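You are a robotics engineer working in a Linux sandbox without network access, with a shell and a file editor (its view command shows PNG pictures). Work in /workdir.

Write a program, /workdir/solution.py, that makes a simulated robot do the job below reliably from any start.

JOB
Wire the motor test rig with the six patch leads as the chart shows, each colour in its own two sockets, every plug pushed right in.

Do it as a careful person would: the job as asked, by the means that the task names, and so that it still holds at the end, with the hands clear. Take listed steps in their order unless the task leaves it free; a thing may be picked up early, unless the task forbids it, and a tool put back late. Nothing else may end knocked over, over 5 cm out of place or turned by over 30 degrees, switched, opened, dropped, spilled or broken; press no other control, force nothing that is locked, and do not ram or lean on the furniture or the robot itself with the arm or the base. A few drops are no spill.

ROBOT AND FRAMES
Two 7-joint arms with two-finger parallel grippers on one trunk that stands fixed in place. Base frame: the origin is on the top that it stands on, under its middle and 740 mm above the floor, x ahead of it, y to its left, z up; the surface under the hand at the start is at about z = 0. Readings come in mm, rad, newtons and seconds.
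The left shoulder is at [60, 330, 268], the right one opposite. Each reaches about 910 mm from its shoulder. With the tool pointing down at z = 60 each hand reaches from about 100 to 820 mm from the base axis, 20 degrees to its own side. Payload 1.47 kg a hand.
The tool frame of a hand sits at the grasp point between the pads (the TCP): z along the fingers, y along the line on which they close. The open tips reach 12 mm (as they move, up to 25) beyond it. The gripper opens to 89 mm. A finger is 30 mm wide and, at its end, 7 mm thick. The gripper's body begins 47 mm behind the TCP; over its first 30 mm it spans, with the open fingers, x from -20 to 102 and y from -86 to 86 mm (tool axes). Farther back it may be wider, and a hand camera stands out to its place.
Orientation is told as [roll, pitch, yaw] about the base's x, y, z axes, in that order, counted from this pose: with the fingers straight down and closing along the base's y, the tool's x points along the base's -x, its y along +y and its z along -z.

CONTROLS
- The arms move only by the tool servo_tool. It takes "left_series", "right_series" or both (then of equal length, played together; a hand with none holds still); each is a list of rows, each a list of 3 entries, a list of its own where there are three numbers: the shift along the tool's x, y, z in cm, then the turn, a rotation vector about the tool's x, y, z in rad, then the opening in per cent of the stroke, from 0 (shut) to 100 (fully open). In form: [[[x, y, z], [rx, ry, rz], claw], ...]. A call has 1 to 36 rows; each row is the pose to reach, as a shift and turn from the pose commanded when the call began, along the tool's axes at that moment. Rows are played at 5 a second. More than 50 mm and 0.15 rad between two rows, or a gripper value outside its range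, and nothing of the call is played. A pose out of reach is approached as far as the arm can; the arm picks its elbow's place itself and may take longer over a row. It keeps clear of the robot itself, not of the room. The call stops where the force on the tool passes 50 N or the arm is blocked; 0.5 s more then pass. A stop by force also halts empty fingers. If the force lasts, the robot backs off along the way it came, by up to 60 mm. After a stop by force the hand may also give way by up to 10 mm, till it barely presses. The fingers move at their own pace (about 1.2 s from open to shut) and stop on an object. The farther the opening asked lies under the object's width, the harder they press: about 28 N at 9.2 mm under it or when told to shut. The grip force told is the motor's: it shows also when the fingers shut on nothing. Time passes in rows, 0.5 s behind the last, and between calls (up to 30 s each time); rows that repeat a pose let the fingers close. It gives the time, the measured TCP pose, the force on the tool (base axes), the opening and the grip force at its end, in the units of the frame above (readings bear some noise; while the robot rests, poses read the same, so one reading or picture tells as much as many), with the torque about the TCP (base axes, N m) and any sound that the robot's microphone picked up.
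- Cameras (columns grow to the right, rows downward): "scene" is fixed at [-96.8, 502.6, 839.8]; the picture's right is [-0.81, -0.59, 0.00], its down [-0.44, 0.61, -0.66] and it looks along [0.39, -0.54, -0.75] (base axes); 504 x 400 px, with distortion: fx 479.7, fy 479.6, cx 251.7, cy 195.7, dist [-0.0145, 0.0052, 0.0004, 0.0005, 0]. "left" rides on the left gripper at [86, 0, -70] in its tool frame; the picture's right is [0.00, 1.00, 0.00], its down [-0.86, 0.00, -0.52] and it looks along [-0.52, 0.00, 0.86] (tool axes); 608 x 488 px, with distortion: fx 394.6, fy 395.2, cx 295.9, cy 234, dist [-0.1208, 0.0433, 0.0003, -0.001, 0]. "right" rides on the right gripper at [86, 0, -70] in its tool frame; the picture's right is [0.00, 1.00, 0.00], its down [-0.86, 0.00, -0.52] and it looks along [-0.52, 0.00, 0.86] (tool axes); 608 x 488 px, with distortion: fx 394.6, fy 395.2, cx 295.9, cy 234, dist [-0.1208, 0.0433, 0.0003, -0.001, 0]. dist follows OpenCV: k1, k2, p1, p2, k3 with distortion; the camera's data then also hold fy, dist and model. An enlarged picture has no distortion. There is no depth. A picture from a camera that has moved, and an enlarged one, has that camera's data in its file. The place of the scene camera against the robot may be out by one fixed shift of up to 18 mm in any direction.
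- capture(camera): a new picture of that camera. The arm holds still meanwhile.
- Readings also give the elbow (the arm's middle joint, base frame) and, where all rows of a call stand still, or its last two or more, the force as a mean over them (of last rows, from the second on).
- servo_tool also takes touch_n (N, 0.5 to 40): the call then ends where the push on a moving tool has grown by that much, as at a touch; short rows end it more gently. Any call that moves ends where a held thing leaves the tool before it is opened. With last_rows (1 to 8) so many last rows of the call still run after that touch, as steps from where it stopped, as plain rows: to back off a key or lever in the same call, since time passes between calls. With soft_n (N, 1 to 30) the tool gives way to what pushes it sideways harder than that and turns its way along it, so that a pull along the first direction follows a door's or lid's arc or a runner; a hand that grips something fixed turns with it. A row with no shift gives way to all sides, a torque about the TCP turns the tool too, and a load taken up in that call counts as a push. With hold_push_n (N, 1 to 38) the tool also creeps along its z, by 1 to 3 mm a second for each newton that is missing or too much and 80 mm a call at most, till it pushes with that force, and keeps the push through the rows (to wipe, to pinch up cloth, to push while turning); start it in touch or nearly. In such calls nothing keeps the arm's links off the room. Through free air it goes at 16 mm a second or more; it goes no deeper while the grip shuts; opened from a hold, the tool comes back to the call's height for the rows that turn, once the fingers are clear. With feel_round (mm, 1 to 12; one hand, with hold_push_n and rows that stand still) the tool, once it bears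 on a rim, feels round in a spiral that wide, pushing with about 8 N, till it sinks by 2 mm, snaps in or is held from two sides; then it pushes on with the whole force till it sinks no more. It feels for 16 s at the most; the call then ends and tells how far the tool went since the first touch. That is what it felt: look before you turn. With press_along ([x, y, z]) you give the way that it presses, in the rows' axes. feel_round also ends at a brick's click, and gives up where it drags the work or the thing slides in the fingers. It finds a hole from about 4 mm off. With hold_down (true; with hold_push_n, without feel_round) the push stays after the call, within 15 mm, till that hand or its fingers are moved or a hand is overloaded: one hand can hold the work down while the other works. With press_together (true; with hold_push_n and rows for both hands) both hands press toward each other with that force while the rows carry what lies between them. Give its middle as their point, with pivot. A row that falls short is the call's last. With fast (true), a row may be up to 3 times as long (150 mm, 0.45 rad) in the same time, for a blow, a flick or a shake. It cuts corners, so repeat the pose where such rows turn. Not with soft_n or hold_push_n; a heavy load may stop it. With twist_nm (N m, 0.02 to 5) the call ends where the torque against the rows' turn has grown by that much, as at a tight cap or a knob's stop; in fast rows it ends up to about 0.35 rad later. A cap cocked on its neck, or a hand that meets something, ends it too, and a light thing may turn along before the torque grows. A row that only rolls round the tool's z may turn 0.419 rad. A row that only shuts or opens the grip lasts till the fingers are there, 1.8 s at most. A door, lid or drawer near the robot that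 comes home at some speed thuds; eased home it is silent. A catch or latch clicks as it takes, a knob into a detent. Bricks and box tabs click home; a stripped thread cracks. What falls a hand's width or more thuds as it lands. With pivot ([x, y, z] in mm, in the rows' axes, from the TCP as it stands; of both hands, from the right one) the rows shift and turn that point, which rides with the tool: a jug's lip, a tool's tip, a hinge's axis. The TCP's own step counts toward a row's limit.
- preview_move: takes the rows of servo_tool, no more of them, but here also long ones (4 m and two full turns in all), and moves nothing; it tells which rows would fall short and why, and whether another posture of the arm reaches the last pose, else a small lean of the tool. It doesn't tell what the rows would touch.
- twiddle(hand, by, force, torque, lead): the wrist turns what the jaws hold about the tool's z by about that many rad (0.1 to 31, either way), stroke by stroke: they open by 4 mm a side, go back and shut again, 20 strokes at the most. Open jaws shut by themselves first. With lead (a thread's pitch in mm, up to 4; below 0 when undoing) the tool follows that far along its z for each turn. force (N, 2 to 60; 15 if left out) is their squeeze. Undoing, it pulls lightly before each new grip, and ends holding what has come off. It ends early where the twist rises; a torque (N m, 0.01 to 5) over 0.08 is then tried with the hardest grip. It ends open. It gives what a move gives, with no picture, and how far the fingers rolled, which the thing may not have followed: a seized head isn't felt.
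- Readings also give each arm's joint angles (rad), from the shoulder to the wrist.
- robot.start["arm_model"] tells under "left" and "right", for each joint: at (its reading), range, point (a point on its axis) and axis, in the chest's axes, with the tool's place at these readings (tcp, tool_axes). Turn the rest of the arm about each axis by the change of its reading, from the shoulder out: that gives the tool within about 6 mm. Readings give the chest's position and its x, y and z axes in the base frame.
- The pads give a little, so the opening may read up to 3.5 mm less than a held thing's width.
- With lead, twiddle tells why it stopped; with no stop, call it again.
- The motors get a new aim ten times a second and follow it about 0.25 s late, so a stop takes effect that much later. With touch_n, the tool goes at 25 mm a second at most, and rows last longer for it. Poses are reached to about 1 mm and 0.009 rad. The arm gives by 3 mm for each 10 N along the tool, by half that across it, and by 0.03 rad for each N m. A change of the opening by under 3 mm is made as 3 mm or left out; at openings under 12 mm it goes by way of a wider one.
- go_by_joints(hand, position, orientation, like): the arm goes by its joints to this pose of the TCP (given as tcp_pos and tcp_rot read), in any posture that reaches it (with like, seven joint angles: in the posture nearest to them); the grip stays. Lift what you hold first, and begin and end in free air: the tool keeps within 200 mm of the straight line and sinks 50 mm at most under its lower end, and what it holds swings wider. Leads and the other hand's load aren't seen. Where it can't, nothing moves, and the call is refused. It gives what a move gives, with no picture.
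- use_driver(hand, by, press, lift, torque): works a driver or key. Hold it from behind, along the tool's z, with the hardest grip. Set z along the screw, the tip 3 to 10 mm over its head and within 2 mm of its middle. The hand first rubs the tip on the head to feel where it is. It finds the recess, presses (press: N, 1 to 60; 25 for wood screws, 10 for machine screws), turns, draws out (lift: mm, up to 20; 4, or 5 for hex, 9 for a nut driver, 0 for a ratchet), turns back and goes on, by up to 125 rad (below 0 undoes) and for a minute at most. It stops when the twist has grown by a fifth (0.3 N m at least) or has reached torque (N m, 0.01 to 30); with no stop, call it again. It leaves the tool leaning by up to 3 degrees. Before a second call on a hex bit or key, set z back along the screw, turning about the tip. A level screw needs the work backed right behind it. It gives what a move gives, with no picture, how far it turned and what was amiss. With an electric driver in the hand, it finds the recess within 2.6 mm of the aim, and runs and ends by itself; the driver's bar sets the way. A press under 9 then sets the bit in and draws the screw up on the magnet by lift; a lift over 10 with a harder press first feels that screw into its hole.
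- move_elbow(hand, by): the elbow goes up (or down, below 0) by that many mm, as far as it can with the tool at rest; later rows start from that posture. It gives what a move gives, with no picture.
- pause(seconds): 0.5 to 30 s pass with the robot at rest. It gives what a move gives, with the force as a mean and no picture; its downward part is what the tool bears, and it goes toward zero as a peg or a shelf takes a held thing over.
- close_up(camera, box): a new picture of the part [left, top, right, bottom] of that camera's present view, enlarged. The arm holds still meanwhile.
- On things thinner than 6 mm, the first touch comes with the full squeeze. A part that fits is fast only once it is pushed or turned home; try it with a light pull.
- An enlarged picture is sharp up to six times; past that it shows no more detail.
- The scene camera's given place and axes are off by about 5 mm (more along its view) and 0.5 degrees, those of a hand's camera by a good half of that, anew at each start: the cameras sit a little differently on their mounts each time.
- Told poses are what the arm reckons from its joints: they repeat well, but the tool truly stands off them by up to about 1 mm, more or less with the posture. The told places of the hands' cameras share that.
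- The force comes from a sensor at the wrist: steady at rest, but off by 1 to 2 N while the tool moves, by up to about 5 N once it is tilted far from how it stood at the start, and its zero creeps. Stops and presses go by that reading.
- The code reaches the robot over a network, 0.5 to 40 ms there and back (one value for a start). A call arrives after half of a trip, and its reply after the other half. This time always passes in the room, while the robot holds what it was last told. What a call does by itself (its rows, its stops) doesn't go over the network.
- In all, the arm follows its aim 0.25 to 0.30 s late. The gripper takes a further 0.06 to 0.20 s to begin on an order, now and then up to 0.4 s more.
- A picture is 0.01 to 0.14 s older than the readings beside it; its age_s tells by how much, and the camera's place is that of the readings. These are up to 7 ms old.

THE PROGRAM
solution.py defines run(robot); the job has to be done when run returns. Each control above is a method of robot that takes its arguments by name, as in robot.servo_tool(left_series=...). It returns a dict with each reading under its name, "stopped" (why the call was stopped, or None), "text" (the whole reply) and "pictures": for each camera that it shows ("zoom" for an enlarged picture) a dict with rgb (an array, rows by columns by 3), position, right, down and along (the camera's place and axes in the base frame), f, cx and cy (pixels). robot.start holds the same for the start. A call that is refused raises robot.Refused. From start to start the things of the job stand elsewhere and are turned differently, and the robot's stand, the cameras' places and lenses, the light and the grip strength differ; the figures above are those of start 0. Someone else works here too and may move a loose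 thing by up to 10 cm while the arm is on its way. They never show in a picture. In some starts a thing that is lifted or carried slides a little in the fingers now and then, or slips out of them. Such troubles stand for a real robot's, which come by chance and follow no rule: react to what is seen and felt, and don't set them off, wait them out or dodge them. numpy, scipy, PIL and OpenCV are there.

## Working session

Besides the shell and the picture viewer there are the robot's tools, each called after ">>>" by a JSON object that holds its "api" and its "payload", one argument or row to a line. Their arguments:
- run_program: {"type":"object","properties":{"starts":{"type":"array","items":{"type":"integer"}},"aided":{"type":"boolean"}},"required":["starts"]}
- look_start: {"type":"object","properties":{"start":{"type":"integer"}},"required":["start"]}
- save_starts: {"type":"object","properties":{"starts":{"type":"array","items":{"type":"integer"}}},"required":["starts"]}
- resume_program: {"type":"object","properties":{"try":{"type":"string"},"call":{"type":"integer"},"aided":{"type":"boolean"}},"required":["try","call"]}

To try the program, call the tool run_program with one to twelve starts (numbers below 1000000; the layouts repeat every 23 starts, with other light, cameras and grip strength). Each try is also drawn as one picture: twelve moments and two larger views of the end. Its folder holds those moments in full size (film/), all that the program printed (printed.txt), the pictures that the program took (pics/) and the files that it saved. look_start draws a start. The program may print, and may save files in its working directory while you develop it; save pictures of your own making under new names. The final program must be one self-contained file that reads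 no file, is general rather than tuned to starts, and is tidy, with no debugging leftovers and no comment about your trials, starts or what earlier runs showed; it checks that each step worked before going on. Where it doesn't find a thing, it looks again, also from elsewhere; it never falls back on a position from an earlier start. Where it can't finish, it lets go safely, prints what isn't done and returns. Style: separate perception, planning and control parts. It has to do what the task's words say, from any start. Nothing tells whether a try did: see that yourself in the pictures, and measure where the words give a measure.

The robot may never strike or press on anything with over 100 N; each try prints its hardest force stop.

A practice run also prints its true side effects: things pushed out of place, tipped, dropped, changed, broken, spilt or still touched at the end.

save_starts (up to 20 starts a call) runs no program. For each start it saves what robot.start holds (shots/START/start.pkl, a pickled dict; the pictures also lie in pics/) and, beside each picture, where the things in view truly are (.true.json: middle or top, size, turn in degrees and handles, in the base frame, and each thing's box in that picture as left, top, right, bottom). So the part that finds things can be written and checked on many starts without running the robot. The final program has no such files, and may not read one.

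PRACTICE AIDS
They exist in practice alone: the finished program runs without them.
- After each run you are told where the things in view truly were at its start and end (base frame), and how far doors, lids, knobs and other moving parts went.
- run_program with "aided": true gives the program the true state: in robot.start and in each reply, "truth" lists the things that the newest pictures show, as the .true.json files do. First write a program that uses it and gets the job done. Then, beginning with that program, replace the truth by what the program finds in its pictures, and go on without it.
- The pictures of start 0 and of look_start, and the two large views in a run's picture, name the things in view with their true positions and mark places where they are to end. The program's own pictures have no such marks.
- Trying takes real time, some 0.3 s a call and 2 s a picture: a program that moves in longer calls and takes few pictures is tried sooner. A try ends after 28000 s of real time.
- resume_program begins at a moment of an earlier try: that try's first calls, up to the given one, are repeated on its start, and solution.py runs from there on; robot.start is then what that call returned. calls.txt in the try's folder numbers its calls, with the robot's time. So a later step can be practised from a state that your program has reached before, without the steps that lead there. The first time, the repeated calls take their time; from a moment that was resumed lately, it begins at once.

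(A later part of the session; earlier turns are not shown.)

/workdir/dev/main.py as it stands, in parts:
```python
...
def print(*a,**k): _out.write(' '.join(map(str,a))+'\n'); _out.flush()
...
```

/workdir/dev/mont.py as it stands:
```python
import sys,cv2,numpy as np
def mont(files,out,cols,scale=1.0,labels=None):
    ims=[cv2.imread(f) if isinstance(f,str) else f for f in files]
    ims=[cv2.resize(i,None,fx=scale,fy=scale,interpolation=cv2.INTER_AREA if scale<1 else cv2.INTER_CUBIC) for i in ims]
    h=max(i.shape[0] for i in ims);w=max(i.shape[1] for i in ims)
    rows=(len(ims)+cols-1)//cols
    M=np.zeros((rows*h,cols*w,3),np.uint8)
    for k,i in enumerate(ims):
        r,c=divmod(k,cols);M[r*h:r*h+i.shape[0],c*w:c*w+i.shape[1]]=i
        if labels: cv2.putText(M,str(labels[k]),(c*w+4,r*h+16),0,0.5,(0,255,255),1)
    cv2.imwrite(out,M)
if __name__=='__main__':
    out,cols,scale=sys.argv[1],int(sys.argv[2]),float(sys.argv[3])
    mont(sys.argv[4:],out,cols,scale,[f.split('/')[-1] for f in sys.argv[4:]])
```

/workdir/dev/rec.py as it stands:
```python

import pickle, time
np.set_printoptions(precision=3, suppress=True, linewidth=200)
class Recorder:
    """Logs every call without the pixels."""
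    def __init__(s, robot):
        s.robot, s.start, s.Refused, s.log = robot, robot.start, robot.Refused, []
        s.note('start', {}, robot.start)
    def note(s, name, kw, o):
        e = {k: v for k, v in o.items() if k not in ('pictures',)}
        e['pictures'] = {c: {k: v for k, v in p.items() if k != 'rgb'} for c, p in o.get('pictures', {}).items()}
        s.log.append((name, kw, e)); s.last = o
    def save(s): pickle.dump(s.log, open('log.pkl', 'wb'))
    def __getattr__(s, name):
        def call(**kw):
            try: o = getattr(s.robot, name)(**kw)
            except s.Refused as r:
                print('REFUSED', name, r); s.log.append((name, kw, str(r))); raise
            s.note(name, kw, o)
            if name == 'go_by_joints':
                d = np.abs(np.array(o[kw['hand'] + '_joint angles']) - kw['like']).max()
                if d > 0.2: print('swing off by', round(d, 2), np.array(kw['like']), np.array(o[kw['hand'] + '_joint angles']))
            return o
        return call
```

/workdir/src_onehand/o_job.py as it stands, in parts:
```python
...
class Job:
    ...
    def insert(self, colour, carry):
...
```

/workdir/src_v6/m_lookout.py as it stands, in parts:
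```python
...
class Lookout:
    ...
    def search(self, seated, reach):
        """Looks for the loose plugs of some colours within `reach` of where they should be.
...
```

View /workdir/view/a.png

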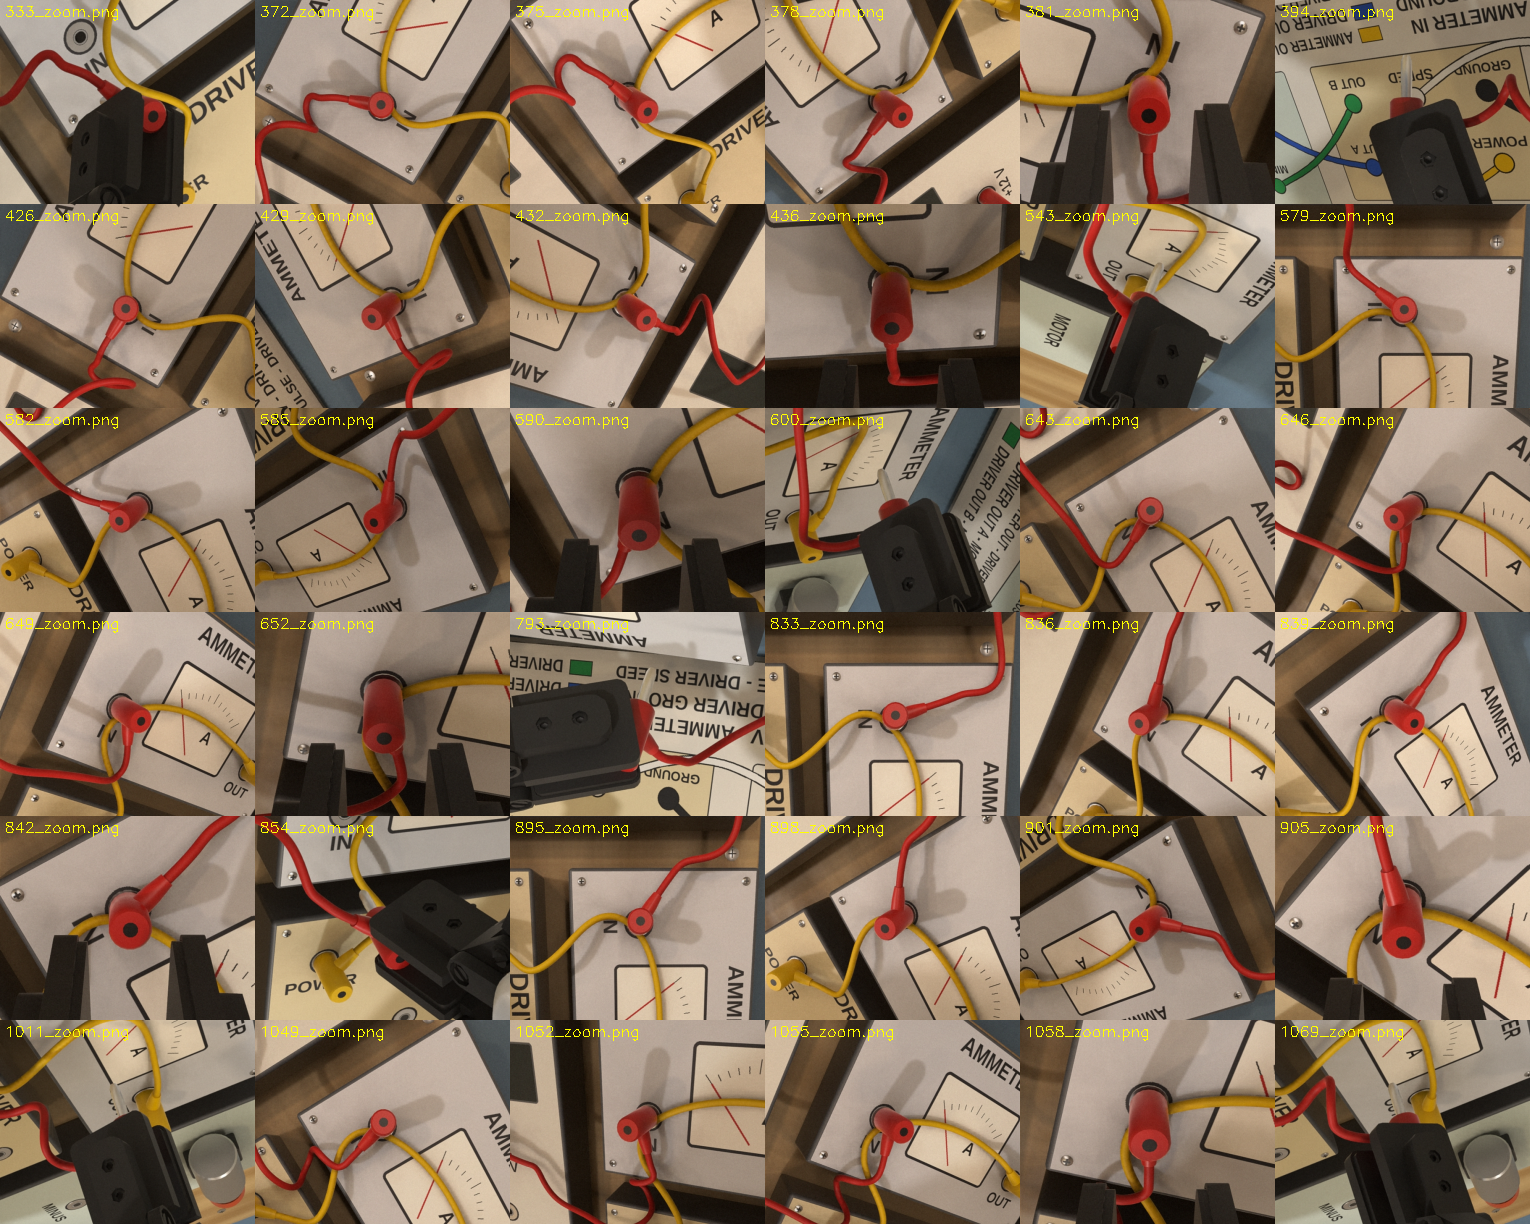

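```bash
cd /workdir; P=runs/040_start152/pics; python3 dev/mont.py view/a.png 6 0.40 $(for n in 1112 1123 1137 1138 1139 1143 1152 1171 1172 1175 1187 1194 1204 1205 1208 1220 1224 1240 1256 1258 1274 1289 1307 1350; do echo $P/${n}_zoom.png; done); sed -n 1120,1172p runs/040_start152/calls.txt | awk '{printf "%s:%s:%s ",$1,$2,substr($4,1,5)}'; cat src/m_lookout.py src/e_tangle.py
```

```text
1120:1722.0:pause 1121:1722.1:close 1122:1724.2:go_by 1123:1725.3:pause 1124:1725.3:close 1125:1727.2:go_by 1126:1728.2:pause 1127:1728.3:close 1128:1747.2:go_by 1129:1748.9:servo 1130:1749.0:close 1131:1751.3:servo 1132:1752.5:servo 1133:1753.3:servo 1134:1754.5:servo 1135:1756.2:servo 1136:1757.6:servo 1137:1760.4:go_by 1138:1761.5:go_by 1139:1762.5:pause 1140:1762.5:close 1141:1763.8:close 1142:1768.9:go_by 1143:1769.9:pause 1144:1769.9:close 1145:1771.6:go_by 1146:1772.6:pause 1147:1772.7:close 1148:1775.2:go_by 1149:1776.3:pause 1150:1776.3:close 1151:1783.2:go_by 1152:1784.2:pause 1153:1784.2:close 1154:1786.9:go_by 1155:1787.9:pause 1156:1788.0:close 1157:1791.5:go_by 1158:1792.5:go_by 1159:1793.5:pause 1160:1793.6:close 1161:1812.0:go_by 1162:1813.5:go_by 1163:1814.8:go_by 1164:1816.3:servo 1165:1818.3:servo 1166:1820.1:servo 1167:1821.2:servo 1168:1824.6:servo 1169:1828.2:servo 1170:1831.6:servo 1171:1834.6:servo 1172:1837.4:go_by 
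# ======================================================================
# Control: looking for the plugs, and measuring them
# ======================================================================

class Lookout:
    """Knows where the loose plugs were last seen, and which lead lay across which."""

    def __init__(self, cell):
        self.cell = cell
        spots = cell.rig.to_base(lifted(grid(np.arange(-320, 390, 40), np.arange(-500, 500, 40)), 0))
        spots = lifted(spots, cell.rig.height(spots))
        self.spots = spots[[cell.room.is_open_ground(spot + 400 * UP, spot + 5 * UP) for spot in spots]]
        racks = cell.rig.to_base(lifted(grid(np.linspace(-120, 120, 5), [-RACK_Y, RACK_Y]), RACK_Z))
        self.hints = {colour: racks for colour in COLOURS}
        self.plugs = {colour: [] for colour in COLOURS}
        self.crossings, self.phantoms = set(), []

    def urgency(self, seated, reach):
        """For each spot, how far it is from where a plug that is still missing should be; inf if none can be there."""
        distances = np.full(len(self.spots), np.inf)
        for colour, partners in seated.items():
            known = partners + [plug for plug in self.plugs[colour] if plug.score > SURE_SCORE]
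            if len(known) < 2:
                here = cKDTree(self.hints[colour][:, :2]).query(self.spots[:, :2])[0]
                if known:
                    here[np.linalg.norm((self.spots - known[0].origin)[:, :2], axis=1) > LEAD_LENGTH + 10] = np.inf
                distances = np.minimum(distances, here)
        return np.where(distances < reach, distances, np.inf)

    def candidates(self, view, colours):
        """The plugs that a view seems to show, but for those that a closer look has not borne out."""
        return [(colour, plug) for colour, plug in find_plugs(view, self.cell.room, colours)
                if plug.score > (0.48 if colour in GREYS else 0.35)
                and not any(c == colour and np.linalg.norm((at - plug.middle)[:2]) < 10 for c, at in self.phantoms)]

    def note(self, view, seated):
        """Adds what a view shows to what is known."""
        for colour, plug in self.candidates(view, list(seated)):
            if all(13 < np.linalg.norm((plug.middle - partner.middle)[:2]) < 235 for partner in seated[colour]):
                plugs = sorted(self.plugs[colour] + [plug], key=lambda p: -p.score)
                self.plugs[colour] = [p for i, p in enumerate(plugs)
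                                      if all(np.linalg.norm((p.middle - q.middle)[:2]) > 13 for q in plugs[:i])][:3]
        self.crossings |= crossing_leads(view, self.cell.room, list(seated))

    def search(self, seated, reach):
        """Looks for the loose plugs of some colours within `reach` of where they should be.

        `seated` lists for each of these colours its plug that is home, if any."""
        arms, unseen = self.cell.arms, np.ones(len(self.spots), bool)
        for colour in seated:
            self.forget(colour)
        while np.isfinite(urgency := np.where(unseen, self.urgency(seated, reach), np.inf)).any():
            first = urgency.argmin()
            group = (np.linalg.norm(self.spots - self.spots[first], axis=1) < 300) & (urgency < urgency[first] + 95)
            unseen[first] = False
            try:
                hand = self.cell.aim_camera(self.spots[group], 380.0)
            except Setback:
                continue
            pose, eye = arms.poses[hand][None], arms.camera(hand).position
            hidden = self.cell.room.robot_hides(hand, arms.joints[hand][None], eye[None], self.spots)[0]
            shown = in_picture(pose, self.spots)[0] & ~hidden
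            unseen[first] = shown[first]
            unseen &= shown | (np.linalg.norm(self.spots - self.spots[first], axis=1) > 45)
            while np.isfinite(urgency := np.where(unseen & shown, self.urgency(seated, reach), np.inf)).any():
                first = urgency.argmin()
                near = (np.linalg.norm(self.spots - self.spots[first], axis=1) < 110) & (urgency < urgency[first] + 95)
                view = arms.enlarged(hand, self.spots[near].mean(0), 112.0)
                self.note(view, seated)
                unseen &= ~(shown & view.contains(view.project(self.spots), 50))
                unseen[first] = False
        for colour, partners in seated.items():
            plugs = [p for p in self.plugs[colour] if np.linalg.norm(p.origin - self.plugs[colour][0].origin) < 235]
            self.plugs[colour] = plugs[:2 - len(partners)]
            if plugs:
                self.hints[colour] = np.array([plug.middle for plug in self.plugs[colour]])
        debug("search", " | ".join(c + "".join(" (%d,%d,%d)%.2f" % (*self.cell.rig.to_local(p.origin), p.score) for p in self.plugs[c]) for c in seated), [a + ">" + b for a, b in self.crossings if a in seated])

    def forget(self, colour):
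        self.plugs[colour] = []
        self.crossings = {pair for pair in self.crossings if colour not in pair}

    def close_views(self, place):
        """Enlarged views of a place: one from above, the others from different sides."""
        views = []
        for _ in range(3):
            try:
                views.append(self.cell.arms.enlarged(self.cell.aim_camera(place, 210.0, unlike=views), place, 48.0))
            except Setback:
                if len(views) < 2:
                    raise
        return views

    def measure(self, colour, rough):
        """The exact pose of a plug that was seen, and the leads round it."""
        views = self.close_views(rough.middle)
        salient, possible = zip(*(lead_maps(view, view.px_per_mm(rough.middle)) for view in views))
        middle = triangulate(views, [maps[colour] for maps in salient], rough.middle)
        middles = np.vstack([middle, middle + 3 * np.eye(3), middle - 3 * np.eye(3), rough.middle])
        plug = fit_plug(views, [maps[colour] for maps in possible], middles, 10)
        debug("measure", colour, plug=plug, views=views, rig=self.cell.rig)
        if plug.score < 0.3:
            self.phantoms.append((colour, rough.middle))
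        return settled(plug, self.cell.rig), Clutter(views, self.cell.rig, plug.middle, colour, plug)

    def measure_standing(self, colour, socket):
        """The exact pose of the plug in a socket, with a low score if there is none; and the leads round it."""
        middle = socket + 14 * UP
        views = self.close_views(middle)
        plug = StandingPlugFitter(views, colour_maps(views, colour, middle), middle).fit(socket)
        debug("standing", colour, plug=plug, views=views, rig=self.cell.rig)
        return plug, Clutter(views, self.cell.rig, middle, colour, plug)

    def measure_hanging(self, colour, holder, anchor, least, aside, suspects):
        """The plug that hangs at least so far below a point of a tool, its cable, and any of the suspected leads that
        hangs there too, as they are once the tool has turned them before the other hand's camera. That looks from its
        own side, or `aside` rad from there."""
        cell, arms, hand = self.cell, self.cell.arms, other_hand(holder)
        top = carried(arms.poses[holder], anchor[None])[0]
        near = top - (least + HANG + 20) / 2 * UP
        toward = unit(level(heading(near - arms.kinematics[hand].shoulder) + aside) - 0.6 * UP)
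        corners = near + grid([-40, 40], [-40, 40], [-45, 45])
        cell.go_to_best(hand, *look_choices(cell.room, hand, corners, 310.0, toward))
        turns = plan_turns(cell.room, holder, arms.poses[holder], top)
        if turns is None:
            raise Setback(f"the {holder} hand can't turn the lead")
        shots = []
        for pose in turns:
            arms.reach_through(holder, [pose])
            arms.wait(1.0)
            shots.append((arms.enlarged(hand, near, 105.0), arms.poses[holder]))
        views = [view.moved(*motion(pose, arms.poses[holder])) for view, pose in shots]
        plug, cable = find_hanging(views, colour, carried(arms.poses[holder], anchor[None])[0], least)
        debug("hanging", colour, (plug.middle - top).round(), plug=plug, views=views, rig=cell.rig, dump=(colour, [(v.position, v.axes) for v in views], carried(arms.poses[holder], anchor[None])[0]))
        return plug, cable, find_passenger(views, suspects, plug) if plug.score > 0.25 else None

    def others(self, plug):
        """The loose plugs but for one."""
        return [p for plugs in self.plugs.values() for p in plugs
                if p.score > SURE_SCORE and np.linalg.norm((p.middle - plug.middle)[:2]) > 8]

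# ======================================================================
# Perception: what lies round a plug, and which lead lies on which
# ======================================================================

def cable_maps(view, px_per_mm):
    """For each colour, where a lead surely is: shadows and sunlit bench are left out."""
    salient = lead_maps(view, px_per_mm)[0]
    log = log_colours(cv2.GaussianBlur(view.rgb, (0, 0), 0.8))
    most, least = log.max(-1), log.min(-1)
    dark = sigmoid((np.percentile(most, 70) - 0.85 - most) / 0.08) * sigmoid((0.34 - (most - least)) / 0.03)
    black = cv2.morphologyEx(salient["black"] * dark, cv2.MORPH_CLOSE, disc(1.0 * px_per_mm))
    return {**salient, "black": black, "white": salient["white"] * sigmoid((0.28 - (most - least)) / 0.02)}


def behind_plug(eye, points, plug, margin):
    """Whether each point's line of sight meets the plug, and whether it does so before the point."""
    local, eye = (points - plug.origin) @ plug.frame, (eye - plug.origin) @ plug.frame
    rays = unit(local - eye)
    meets = (passes_cylinder(local, rays, 2, BODY_RADIUS + margin, BODY_TOP - margin, BODY_FOOT + margin)
             | passes_cylinder(local, rays, 2, PIN_RADIUS + margin, BODY_FOOT, PIN_TIP + margin)
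             | passes_cylinder(local, rays, 0, 3.0 + margin, 0.0, BOOT_END))
    return meets, meets & (((local - BODY_MIDDLE * UP) * rays).sum(-1) > 0)


class Clutter:
    """The leads round a place as a map of heights, from two or more views. A plug that is named is left out,
    and so are black and white on the rig's panels, which are printed in them."""

    CELL, REACH = 1.25, 45.0

    def __init__(self, views, rig, place, colour, plug=None):
        self.low = place[:2] - self.REACH
        ticks = np.arange(0, 2 * self.REACH, self.CELL)
        columns = self.low + grid(ticks, ticks)
        ground = rig.height(columns)
        levels = np.arange(max(ground.min(), place[2] - 45) + CABLE_RADIUS, place[2] + 32, 1.5)
        points = lifted(np.repeat(columns[:, None], len(levels), 1), levels)
        printed = within(BOARD, rig.to_local(lifted(columns, 0)), 4)
        filled = {c: (levels > ground[:, None] + 1.0) & ~(printed[:, None] & (c in GREYS)) for c in COLOURS}
        for i, view in enumerate(views):
            scale = view.px_per_mm(place)
            uv = view.project(points) + (scale * plug.slides[i] if plug else 0)
            meets, hidden = behind_plug(view.position, points, plug, 1.0) if plug else np.zeros(2, bool)
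            for c, image in cable_maps(view, scale).items():
                image = cv2.dilate(cv2.erode(image, disc(0.7 * scale)), disc((1.3 if i else 0.7) * scale))
                there = (sample(image, uv) > 0.5) & view.contains(uv) & ~(meets if c in (colour, *GREYS) else hidden)
                filled[c] &= there | (hidden & (i > 0))
        self.points = {c: points[filled[c]] for c in COLOURS}
        if plug:
            filled[colour] &= np.linalg.norm(points - plug.boot_end - 2 * plug.boot, axis=-1) > 8
        self.tops = (np.any(list(filled.values()), 0) * levels).max(1).reshape(len(ticks), -1).astype(np.float32)

    def heights(self, points, margin):
        """The height of the highest lead within `margin` of each point; zero where there is none."""
        tops = np.pad(cv2.dilate(self.tops, disc(margin / self.CELL)) if margin else self.tops, 1)
        cells = np.clip(np.round((points[..., :2] - self.low) / self.CELL).astype(int) + 1, 0, len(tops) - 1)
        return tops[cells[..., 0], cells[..., 1]]


def crossing_leads(view, room, colours):
    """The pairs of colours (upper, lower) where a view shows one lead cutting across another."""
    shrink = 2.0 / view.px_per_mm(cast(view, view.size / 2, room.rig)[0])

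    def small(image):
        return cv2.resize(image, None, fx=shrink, fy=shrink, interpolation=cv2.INTER_AREA)

    ground, maps = small(ground_map(view, room.rig)), cable_maps(view, 2.0 / shrink)
    local = room.rig.to_local(ground[..., :3])
    bench = ~within(TRAY, local) & (local[..., 1] > SIDE_WALL_Y) & (room.chart.distance(ground[..., :3]) > 5)
    plain = bench & (ground[..., 3] < 0.1) & ~within(BOARD, local, 4)
    masks = {c: ndimage.binary_opening((small(maps[c]) > 0.5) & (plain if c in GREYS else bench), disc(1))
             for c in colours}
    pairs = set()
    for lower, mask in masks.items():
        bridged = np.zeros(mask.shape, bool)
        for way in level(np.arange(12) * np.pi / 12)[:, :2]:
            for gap in (6, 10, 16):
                steps = [np.round(sign * (gap + more) * way).astype(int) for sign in (1, -1) for more in (0, 4, 8)]
                bridged |= np.all([np.roll(mask, step, (0, 1)) for step in steps], 0)
        pairs |= {(upper, lower) for upper in masks if upper != lower and (bridged & masks[upper]).sum() > 12}
    return pairs
```

View /workdir/view/a.png

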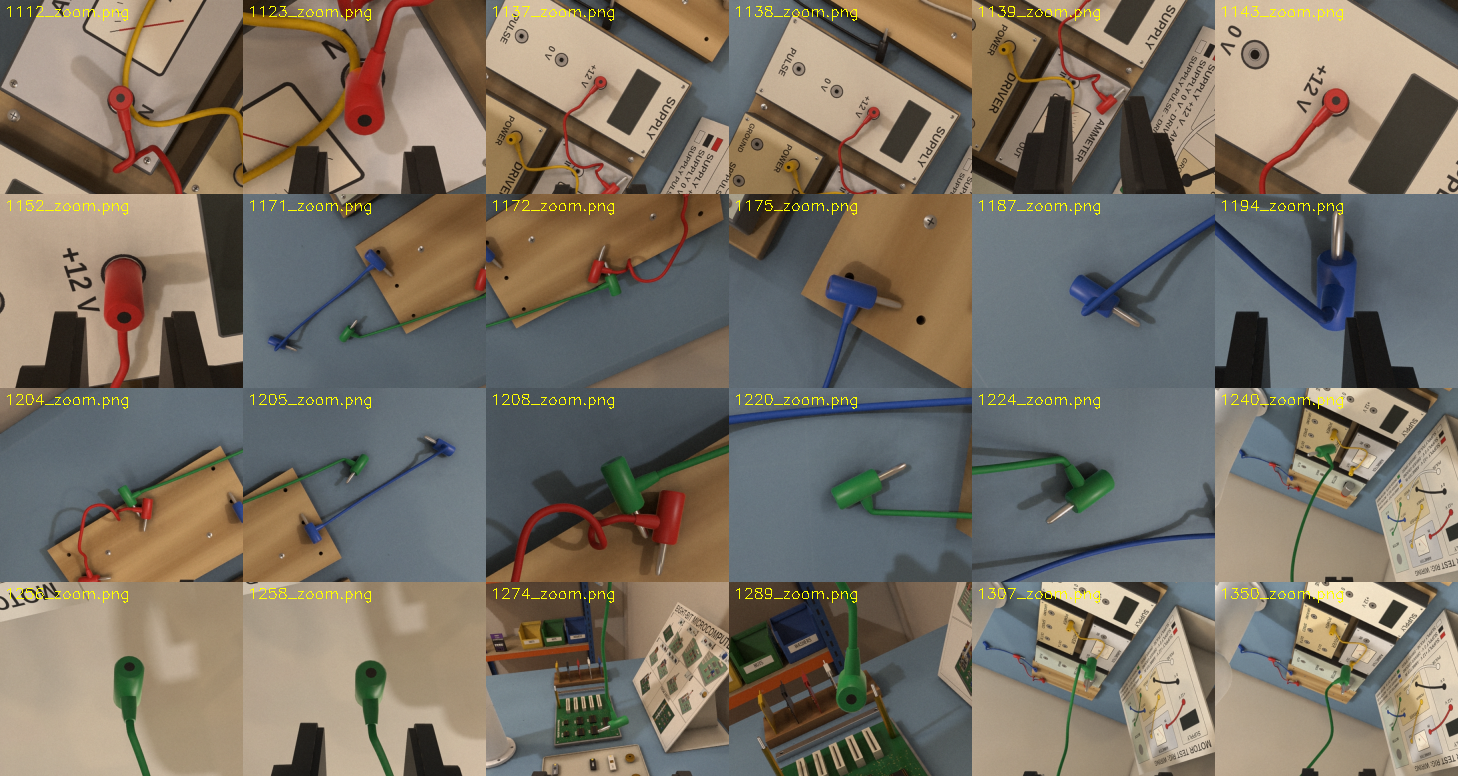

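```bash
cd /workdir; for d in runs/038* runs/039*; do echo "== $d $(tail -1 $d/calls.txt | cut -d' ' -f2) $(grep -c Setback $d/printed.txt): $(grep Setback $d/printed.txt | cut -c10-50 | uniq -c | tr -s ' ' | tr '\n' ';')"; done; sed -n '/^class Errand/,/^def winding/p' src/j_carry.py; grep -n -A16 'def cable_course' src/*.py; cat src/a_station.py
```

```text
== runs/038_start47 2439.1 0: 
== runs/038_start49 4533.3 0: 
== runs/038_start50 2454.9 0: 
== runs/038_start51 1626.1 0: 
== runs/038_start55 1981.6 0: 
== runs/038_start56 2018.6 0: 
== runs/038_start57 1732.5 0: 
== runs/038_start60 2961.9 0: 
== runs/038_start61 2027.5 0: 
== runs/038_start62 2325.8 0: 
== runs/038_start64 1630.1 0: 
== runs/038_start66 1681.7 0: 
== runs/039_start118 1581.7 0: 
== runs/039_start49 1702.3 0: 
== runs/039_start72 2317.6 0: 
== runs/039_start95 1573.4 0: 
src/j_pair.py:23:def cable_course(a, b):
src/j_pair.py-24-    """About where the cable lies between two seated plugs."""
src/j_pair.py-25-    t = np.linspace(0, 1, 30)[:, None]
src/j_pair.py-26-    reaches = np.arange(10, 200, 5.0)[:, None, None]
src/j_pair.py-27-    curves = ((1 - t) ** 3 * a.boot_end + 3 * (1 - t) ** 2 * t * (a.boot_end + reaches * a.boot)
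src/j_pair.py-28-              + 3 * (1 - t) * t ** 2 * (b.boot_end + reaches * b.boot) + t ** 3 * b.boot_end)
src/j_pair.py-29-    lengths = np.linalg.norm(np.diff(curves, axis=1), axis=-1).sum(1)
src/j_pair.py-30-    return curves[np.abs(lengths - CABLE_LENGTH).argmin()]
src/j_pair.py-31-
src/j_pair.py-32-
src/j_pair.py-33-class Errand:
src/j_pair.py-34-    """A lead's two sockets, by the hand that serves each, and how well its cable lies for any two boot headings."""
src/j_pair.py-35-
src/j_pair.py-36-    def __init__(self, rig, colour, names, seated, faults):
src/j_pair.py-37-        self.colour, self.others = colour, [plug for name, plug in seated.items() if name not in names]
src/j_pair.py-38-        self.names = dict(zip(HANDS, sorted(names, key=lambda name: -rig.sockets[name][1])))
src/j_pair.py-39-        self.sockets = {hand: rig.sockets[name] for hand, name in self.names.items()}

# ======================================================================
# The workstation, in the rig's own frame (origin on the table under the rig's middle)
# ======================================================================

PANEL_Z, RACK_Z, BOARD_Z = 42.0, 20.0, 10.0
SOCKETS = {
    "PULSE": (-78, 154), "0 V": (-28, 154), "+12 V": (22, 154),
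    "GROUND": (-82, 52), "SPEED": (-82, 0), "OUT B": (-82, -52), "POWER": (-32, 52), "OUT A": (-32, -52),
    "IN": (50, 52), "OUT": (50, -52), "PLUS": (-78, -154), "MINUS": (-18, -154),
}
SOCKET_POINTS = lifted(np.array(list(SOCKETS.values())), PANEL_Z)

# Blocks that stand on the table: x from, x to, y from, y to, height.
MODULES = [(-111, 111, 105, 203, PANEL_Z), (-111, -5, -79, 79, PANEL_Z),
           (14, 111, -79, 79, PANEL_Z), (-111, 111, -203, -105, PANEL_Z)]
RACK_Y = 304
RACKS = [(-124, 124, y - 62, y + 62, RACK_Z) for y in (RACK_Y, -RACK_Y)]
BOARD = (-120, 120, -213, 213, BOARD_Z)
MOTOR = (53, 89, -188, -118, 78)
TRAY = (-135, 145, 408, 600, 9)
NEIGHBOURS = [(-150, 160, 600, 1500, 90), (180, 420, 530, 1500, 330), (-125, 135, 440, 600, 26)]
SURFACES = np.array(MODULES + RACKS + [BOARD, MOTOR], float)
BLOCKS = np.array(MODULES + RACKS + [BOARD, MOTOR, TRAY] + NEIGHBOURS, float)
SIDE_WALL_Y, BACK_WALL_X = -520.0, 410.0


def within(block, xy, margin=0.0):
    return ((xy[..., 0] > block[0] - margin) & (xy[..., 0] < block[1] + margin)
            & (xy[..., 1] > block[2] - margin) & (xy[..., 1] < block[3] + margin))


class Rig:
    """Where the rig stands in the base frame."""

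    def __init__(self, x, y, yaw):
        self.place = np.array([x, y, yaw], float)
        self.origin, self.axes = np.array([x, y, 0.0]), turn(yaw * UP)
        self.sockets = dict(zip(SOCKETS, self.to_base(SOCKET_POINTS)))

    def to_base(self, points):
        return np.asarray(points, float) @ self.axes.T + self.origin

    def to_local(self, points):
        return (np.asarray(points, float) - self.origin) @ self.axes

    def height(self, points, margin=0.0):
        """Height of the highest surface within `margin` of each point."""
        local = self.to_local(lifted(points, 0.0))
        return np.max([within(block, local, margin) * block[4] for block in SURFACES], 0)
```

```bash
cd /workdir; for d in runs/037* runs/038* runs/039*; do echo "== ${d#runs/} $(tail -1 $d/calls.txt | cut -d' ' -f2): $(grep -ih setback $d/dbg.txt | sed 's/.*[sS]etback:* *//' | cut -c1-44 | uniq -c | tr -s ' ' | tr '\n' ';')"; done; sed -n 33,75p src/j_pair.py; cat dev/main.py | head -70
```

```text
== 037_start25 1607.6:  1 the left arm has no room to go on; 1 no way to take the hanging black plug; 1 the black plug is not home in GROUND;
== 037_start29 2606.4:  1 the left arm has no way to get there; 4 the white plug is not home in PULSE;
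== 037_start30 1660.7:  1 the pin didn't go into the socket; 1 the left arm has no way to the plug; 1 the left arm has no way to get there;
== 037_start31 1880.1:  5 no way to take the hanging red plug; 1 the right hand fell 67 mm and 0.00 rad short; 1 the pin didn't go into the socket;
== 037_start35 1599.4:  1 no way to press the plug in OUT B;
== 037_start36 1931.2:  1 no way to take the hanging blue plug; 1 the left hand fell 7 mm and 0.02 rad short: ; 1 the left hand fell 6 mm and 0.01 rad short: ; 1 the left hand fell 6 mm and 0.02 rad short: ; 1 the left hand fell 5 mm and 0.01 rad short: ; 1 the left hand fell 6 mm and 0.02 rad short: ; 1 the left hand fell 5 mm and 0.01 rad short: ; 1 there is no plug in PLUS; 1 the blue plug is not home in PLUS;
== 037_start39 2213.2:  1 something stops the fingers 8 mm too high; 1 the right hand fell 4 mm and 0.01 rad short:; 1 the right hand fell 5 mm and 0.01 rad short:; 1 the right hand fell 4 mm and 0.02 rad short:; 1 the right hand fell 4 mm and 0.01 rad short:; 2 the right hand fell 5 mm and 0.02 rad short:; 1 the right hand fell 4 mm and 0.02 rad short:; 1 the right hand fell 4 mm and 0.01 rad short:; 1 there is no plug in OUT; 1 the pin didn't go into the socket; 1 no way to press the plug in OUT B; 1 there is no plug in MINUS; 1 no way to press the plug in OUT B; 1 the pin didn't go into the socket;
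== 037_start40 1749.6:  1 the pin didn't go into the socket; 1 the blue plug is not home in PLUS;
== 037_start42 1541.4:  1 the left hand fell 130 mm and 0.18 rad short;
== 037_start44 2688.3:  1 the right hand fell 7 mm and 0.02 rad short:; 1 the right hand fell 9 mm and 0.03 rad short:; 2 the left hand fell 5 mm and 0.02 rad short: ; 2 the left hand fell 4 mm and 0.01 rad short: ; 1 the left hand fell 5 mm and 0.01 rad short: ; 1 the left hand fell 9 mm and 0.00 rad short: ; 1 the left hand fell 5 mm and 0.01 rad short: ; 1 the right hand fell 4 mm and 0.01 rad short:; 1 the left hand fell 5 mm and 0.01 rad short: ; 1 the right hand fell 5 mm and 0.00 rad short:; 5 no plug is to be seen on the hanging blue le; 1 something stops the fingers 9 mm too high; 1 the pin didn't go into the socket; 2 something stops the fingers 11 mm too high; 1 the lead slipped out of the fingers; 1 the fingers shut to 0.0 mm; 3 the red plug is not home in +12 V; 1 the pin didn't go into the socket;
== 037_start45 1783.8:  2 the pin didn't go into the socket; 1 there is no plug in MINUS; 2 the left arm has no way to get there; 1 the right hand fell 130 mm and 0.62 rad shor; 1 no plug is to be seen on the hanging blue le;
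== 037_start46 2251.4:  5 no way to take the hanging black plug; 2 no plug is to be seen on the hanging white l; 1 there is no plug in SPEED; 5 something stops the fingers 12 mm too high; 2 the fingers shut to 0.0 mm; 2 no way to take the hanging black plug;
== 038_start47 2439.1:  1 the left hand fell 133 mm and 0.49 rad short; 1 the left hand can't turn the lead; 1 there is no plug in OUT; 1 the black plug is not home in 0 V; 1 there is no plug in 0 V; 1 the black plug is not home in GROUND; 1 the pin didn't go into the socket; 1 something stops the fingers 5 mm too high; 1 the pin didn't go into the socket; 1 the lead slipped out of the fingers; 1 the red plug is not home in IN;
== 038_start49 4533.3:  1 the right arm has no way to get there; 1 the pin didn't go into the socket; 1 the blue plug doesn't hang where it should; 2 the left hand fell 6 mm and 0.01 rad short: ; 1 the left hand fell 5 mm and 0.01 rad short: ; 1 the left hand fell 5 mm and 0.00 rad short: ; 1 the pin didn't go into the socket; 2 the blue plug doesn't hang where it should; 3 no plug is to be seen on the hanging blue le; 3 no plug is to be seen on the hanging yellow ; 1 the yellow plug doesn't hang where it should; 1 no plug is to be seen on the hanging yellow ; 1 the left hand fell 6 mm and 0.01 rad short: ; 1 the yellow plug doesn't hang where it should; 3 no plug is to be seen on the hanging yellow ; 1 the right hand fell 72 mm and 0.09 rad short; 1 the fingers shut to 0.0 mm; 1 the blue plug is not home in PLUS; 1 there is no plug in PLUS; 2 the left hand fell 4 mm and 0.01 rad short: ; 1 the left hand fell 4 mm and 0.02 rad short: ; 2 no plug is to be seen on the hanging blue le; 1 the pin didn't go into the socket; 1 there is no plug in PLUS; 5 the blue plug is not home in OUT A; 1 there is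 no plug in OUT A;
== 038_start50 2454.9:  1 the pin didn't go into the socket; 1 no way to take the hanging green plug; 1 there is no plug in OUT; 2 the left hand can't turn the lead; 4 the right arm has no way to get there; 2 the black plug is not home in GROUND;
== 038_start51 1626.1:  1 the right arm has no way to get there; 1 the left arm has no way to the plug; 1 the pin didn't go into the socket;
== 038_start55 1981.6:  1 no way to take the hanging blue plug; 1 the right hand fell 29 mm and 0.48 rad short; 2 the black plug is not home in GROUND;
== 038_start56 2018.6:  1 the pin didn't go into the socket; 1 the fingers shut to 10.0 mm; 1 the left arm has no way to the plug; 1 the right hand fell 9 mm and 0.02 rad short:; 1 the right hand fell 5 mm and 0.02 rad short:; 1 the black plug doesn't hang where it should;
== 038_start57 1732.5:  1 the blue plug is not home in PLUS;
== 038_start60 2961.9:  1 something stops the fingers 10 mm too high; 2 the blue plug is not home in OUT A; 2 the pin didn't go into the socket; 2 the blue plug is not home in OUT A; 1 the pin didn't go into the socket;
== 038_start61 2027.5:  1 the right arm has no room to go on; 1 the pin didn't go into the socket; 1 no way to press the plug in OUT B; 1 the left hand fell 14 mm and 0.19 rad short:; 1 the left arm has no way to the plug;
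== 038_start62 2325.8:  1 something stops the fingers 6 mm too high; 1 the pin didn't go into the socket; 2 the black plug is not home in GROUND; 1 the left arm has no way to the plug; 1 the pin didn't go into the socket; 1 the black plug is not home in GROUND;
== 038_start64 1630.1:  1 the right hand fell 7 mm and 0.01 rad short:;
== 038_start66 1681.7:  1 no way to press the plug in OUT B; 1 the pin didn't go into the socket; 1 the left arm has no way to get there;
== 039_start118 1581.7: 
== 039_start49 1702.3:  1 the right arm has no way to get there; 2 the pin didn't go into the socket;
== 039_start72 2317.6:  1 the pin didn't go into the socket; 1 there is no plug in PLUS; 2 the yellow plug is not home in POWER;
== 039_start95 1573.4: 
class Errand:
    """A lead's two sockets, by the hand that serves each, and how well its cable lies for any two boot headings."""

    def __init__(self, rig, colour, names, seated, faults):
        self.colour, self.others = colour, [plug for name, plug in seated.items() if name not in names]
        self.names = dict(zip(HANDS, sorted(names, key=lambda name: -rig.sockets[name][1])))
        self.sockets = {hand: rig.sockets[name] for hand, name in self.names.items()}
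        self.reaches = {}
        left, right = self.sockets.values()
        empty = np.reshape([rig.sockets[name][:2] for name in SOCKETS if name not in (*seated, *names)], (-1, 2))
        natural = np.interp(np.linalg.norm(right - left), [105, 160], np.radians([75, 50]))
        offs = wrap(YAWS - heading(right - left)), wrap(YAWS - heading(left - right))
        bends = [0.6 * (np.abs(off) - natural) ** 2 + 5.0 * np.maximum(np.abs(off) - 1.75, 0) for off in offs]
        for bend, name in zip(bends, self.names.values()):
            bend += sum(3.0 * np.exp(-(wrap(YAWS - failed) / 0.8) ** 2) for failed in faults[name])
        self.table = bends[0][:, None] + bends[1] + 0.8 * np.maximum(np.outer(*np.sin(offs)), 0)
        for i, j in np.ndindex(self.table.shape):
            course = cable_course(seated_plug(left, YAWS[i]), seated_plug(right, YAWS[j]))
            gaps = np.linalg.norm(course[:, None, :2] - empty, axis=-1).min(0)
            self.table[i, j] += 5.0 * np.exp(-(gaps / 27) ** 2).sum()
        self.table -= self.table.min()

    def serve_both(self, name):
        """Lets either hand serve one of the sockets."""
        if self.names["left"] != name:
            self.table = self.table.T
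        socket = next(self.sockets[hand] for hand in HANDS if self.names[hand] == name)
        self.names, self.sockets = dict.fromkeys(HANDS, name), dict.fromkeys(HANDS, socket)
        self.table = np.add.outer(*[self.table.min(1)] * 2)

    def ends(self, room, hand, held, partner=None):
        """For each of YAWS: the pose of a hand with its plug in its socket, and the cost. That goes by the partner
        plug, or as if the other hand did its best."""
        table = self.table if hand == "left" else self.table.T
        boots = table.min(1) if partner is None else table[:, int(round(heading(partner.boot) / YAWS[1])) % len(YAWS)]
        ends, costs = socket_ends(room, held, self.sockets[hand], boots - boots.min(), self.others)
        if hand not in self.reaches:
            self.reaches[hand] = socket_reach(cleared_for(room, hand), hand, self.sockets[hand])
        return ends, costs + self.reaches[hand][np.abs(SLANTS - ends[0, 4]).argmin()]


def plan_lift(room, hand, errand, plug, poses, costs, far_end):
    """The best way for a hand to take a plug at one of the poses, hold the lead up, and go on to its socket."""
import traceback, sys, types, io, os
_sol=sys.modules['sol']=types.ModuleType('sol')
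for _k,_v in list(globals().items()):
    if isinstance(_v,type) and _v.__module__==Plug.__module__ and _v is not Plug: _v.__module__='sol'; setattr(_sol,_k,_v)
Plug.__module__='sol'; _sol.Plug=Plug
class _P(pickle.Pickler):
    def persistent_id(s,o): return 'robot' if isinstance(o,(Recorder,View)) else None
def _dump(name,obj):
    try:
        with open(f'{name}{len(_R[0].log)-1:04d}.pkl','wb') as f: _P(f).dump(obj)
    except Exception as e: print('dump failed',e)
_R=[None]; _n=[0]; _out=open('dbg.txt','w')
def print(*a,**k): _out.write(' '.join(map(str,a))+'\n'); _out.flush()
def debug(*a, plug=None, views=(), rig=None, dump=None):
    r=_R[0]; extra=''
    if dump is not None: _dump(a[0],dump)
    if plug is None and len(views):
        _n[0]+=1; cv2.imwrite(f'd{_n[0]:03d}_{a[0]}.jpg',cv2.resize(views[0].rgb[...,::-1],(400,320),interpolation=cv2.INTER_AREA)); extra=f'd{_n[0]:03d}'
    if plug is not None:
        _n[0]+=1; ims=[]
        for v in views:
            im=v.rgb[...,::-1].copy(); _,uv,n,l,parts=PlugFitter.outline(PlugFitter.__new__(PlugFitter),v,plug.origin[None],plug.frame[None],1.0)
            for p,w in zip(uv[0],l[0]):
                if w>0: cv2.circle(im,(int(round(p[0])),int(round(p[1]))),2,(0,255,0),-1)
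            ims.append(cv2.resize(im,(400,320),interpolation=cv2.INTER_AREA))
        cv2.imwrite(f'd{_n[0]:03d}_{a[0]}.jpg',np.hstack(ims))
        extra=f"d{_n[0]:03d} at {rig.to_local(plug.origin).round(1)} tilt {np.degrees(plug.tilt):.0f} boot {np.degrees(np.arcsin(plug.boot[2])):.0f} score {plug.score:.2f}"
    print(f"[{len(r.log)-1} {r.clock():.0f}s]",*[np.round(x,2) if isinstance(x,np.ndarray) else x for x in a],extra)
Recorder.clock=lambda s: next(e[2]['clock'] for e in s.log[::-1] if not isinstance(e[2],str) and 'clock' in e[2])
_enl=Arms.enlarged
def _e(s,*a): s.last_view=_enl(s,*a); return s.last_view
Arms.enlarged=_e
def _timed(name):
    f=globals()[name]
    def g(*a,**k):
        _dump(name,a); t=time.process_time(); o=f(*a,**k); t=time.process_time()-t
        if t>6: debug('slow',name,round(t))
        return o
    globals()[name]=g
for _k in ('plan_catch','plan_descent','plan_lift','plan_finish') [:3]: _timed(_k)
_st=Job.step
def _s(s): return _st(s) if _R[0].clock()<LIMIT else False
Job.step=_s
def run(robot):
    r=_R[0]=Recorder(robot); job=None; t0=time.time()
    try:
        job=set_up(r)
        pickle.dump((job.cell.rig.place,{h:c.errors for h,c in job.arms.calibrations.items()}),open('cal2.pkl','wb'))
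        job.wire(); job.finish()
    except BaseException: print(traceback.format_exc()[-900:])
    S=job.seats.values() if job else []
    end=f'END {sum(s.home for s in S)} checked {sum(not s.checks_left for s in S)} sim {round(r.clock())} real {round(time.time()-t0)} cpu {round(time.process_time())}'
    print(end); sys.stdout.write(end+'\n'); r.save()
```

```bash
cd /workdir; python3 - <<'E'
import glob,re,cv2,sys
sys.path.insert(0,'dev')
from mont import mont
ims=[];lab=[]
for d in sorted(glob.glob('runs/037*')+glob.glob('runs/038*')+glob.glob('runs/039*')):
    L=open(d+'/dbg.txt').read().splitlines(); pend=None;last=None
    for l in L:
        if 'not home' in l: pend=l.split('home in ')[-1]
        m=re.search(r'standing (\w+) (d\d+)',l)
        if m and pend:
            im=cv2.imread(f'{d}/{m[2]}_standing.jpg')
            ims.append(im[40:280,450:750]); lab.append(f'{d[5:].replace("_start","/")} {m[1]} {pend}'); pend=None
print(len(ims)); mont(ims,'view/a.png',7,0.75,lab)
E
```

```text
33
```

View /workdir/view/a.png

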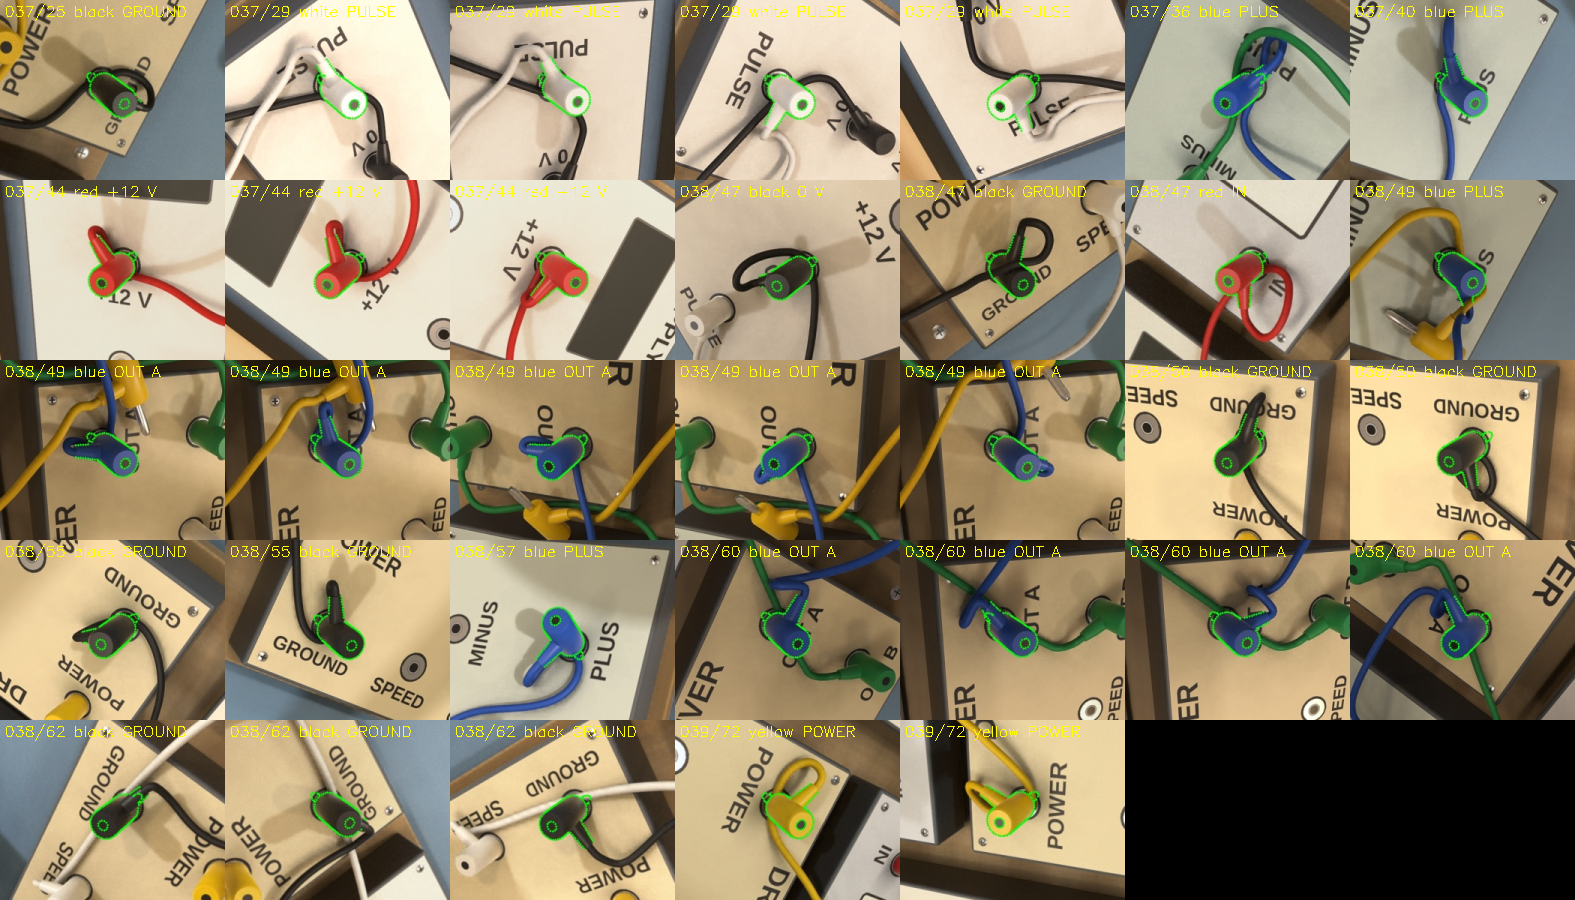

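```bash
cd /workdir/dev; grep -n 'LEAD_LENGTH =\|LEAD_LENGTH,.*=\|CABLE_LENGTH.*=\|def side_of' -A1 ../src/*.py; grep -n -A12 'def lay_corners' ../src/*.py; cat ed.py; cat lim.py mk.sh
```

```text
../src/j_carry.py:6:CABLE_LENGTH = 176.0
../src/j_carry.py:7:LEAD_LENGTH = CABLE_LENGTH + 2 * BOOT_END
../src/j_carry.py-8-CARRY_Z, ENTRY_RISE = 300.0, 130.0
--
../src/j_pair.py:14:def side_of(hand):
../src/j_pair.py-15-    return 1.0 if hand == "left" else -1.0
../src/j_carry.py:78:def lay_corners(place, landing, goal):
../src/j_carry.py-79-    """Corners that set the hanging end of a lead down on `landing`, and the end that is held on `goal`."""
../src/j_carry.py-80-    return [(place, 0, 1, 0), (aloft(place), 0.3, 0, 0), (lifted(landing, CARRY_Z), 1, 0, 0),
../src/j_carry.py-81-            (landing + 205 * UP, 1, 0, 0), (lifted(landing + 0.4 * (goal - landing), landing[2] + 130), 1, 0, 0),
../src/j_carry.py-82-            (goal + 45 * UP, 1, 0, 0)]
../src/j_carry.py-83-
../src/j_carry.py-84-
../src/j_carry.py-85-def socket_ends(room, held, socket, boot_costs, others):
../src/j_carry.py-86-    """For each of YAWS: the tool's pose with the held plug in the socket, and its cost."""
../src/j_carry.py-87-    ends = pose_with(held.origin, socket + (BODY_FOOT + 1.0) * UP, upright_angles(held.pin, YAWS))
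../src/j_carry.py-88-    ends = raised(ends, np.maximum(PANEL_Z - carried(ends, HAND_POINTS)[..., 2].min(1), 0) + 0.1)
../src/j_carry.py-89-    boots = np.interp(heading(frames_of(ends) @ held.boot), YAWS, boot_costs, period=2 * np.pi)
../src/j_carry.py-90-    return ends, boots + furniture_costs(room, ends) + plug_costs(ends, others)
def sub(f,a,b,n=1):
    f='/workdir/src/'+f; s=open(f).read(); assert s.count(a)>=1,(f,a); open(f,'w').write(s.replace(a,b) if n==0 else s.replace(a,b,n))
def cut(f,a,b,new=''):
    f='/workdir/src/'+f; s=open(f).read(); i=s.index(a); j=s.index(b,i) if b else len(s); open(f,'w').write(s[:i]+new+s[j:])
LIMIT=3600
#!/bin/bash
cd /workdir; cat src/*.py dev/rec.py "$@" > solution.py; python3 -m py_compile solution.py && echo built
```

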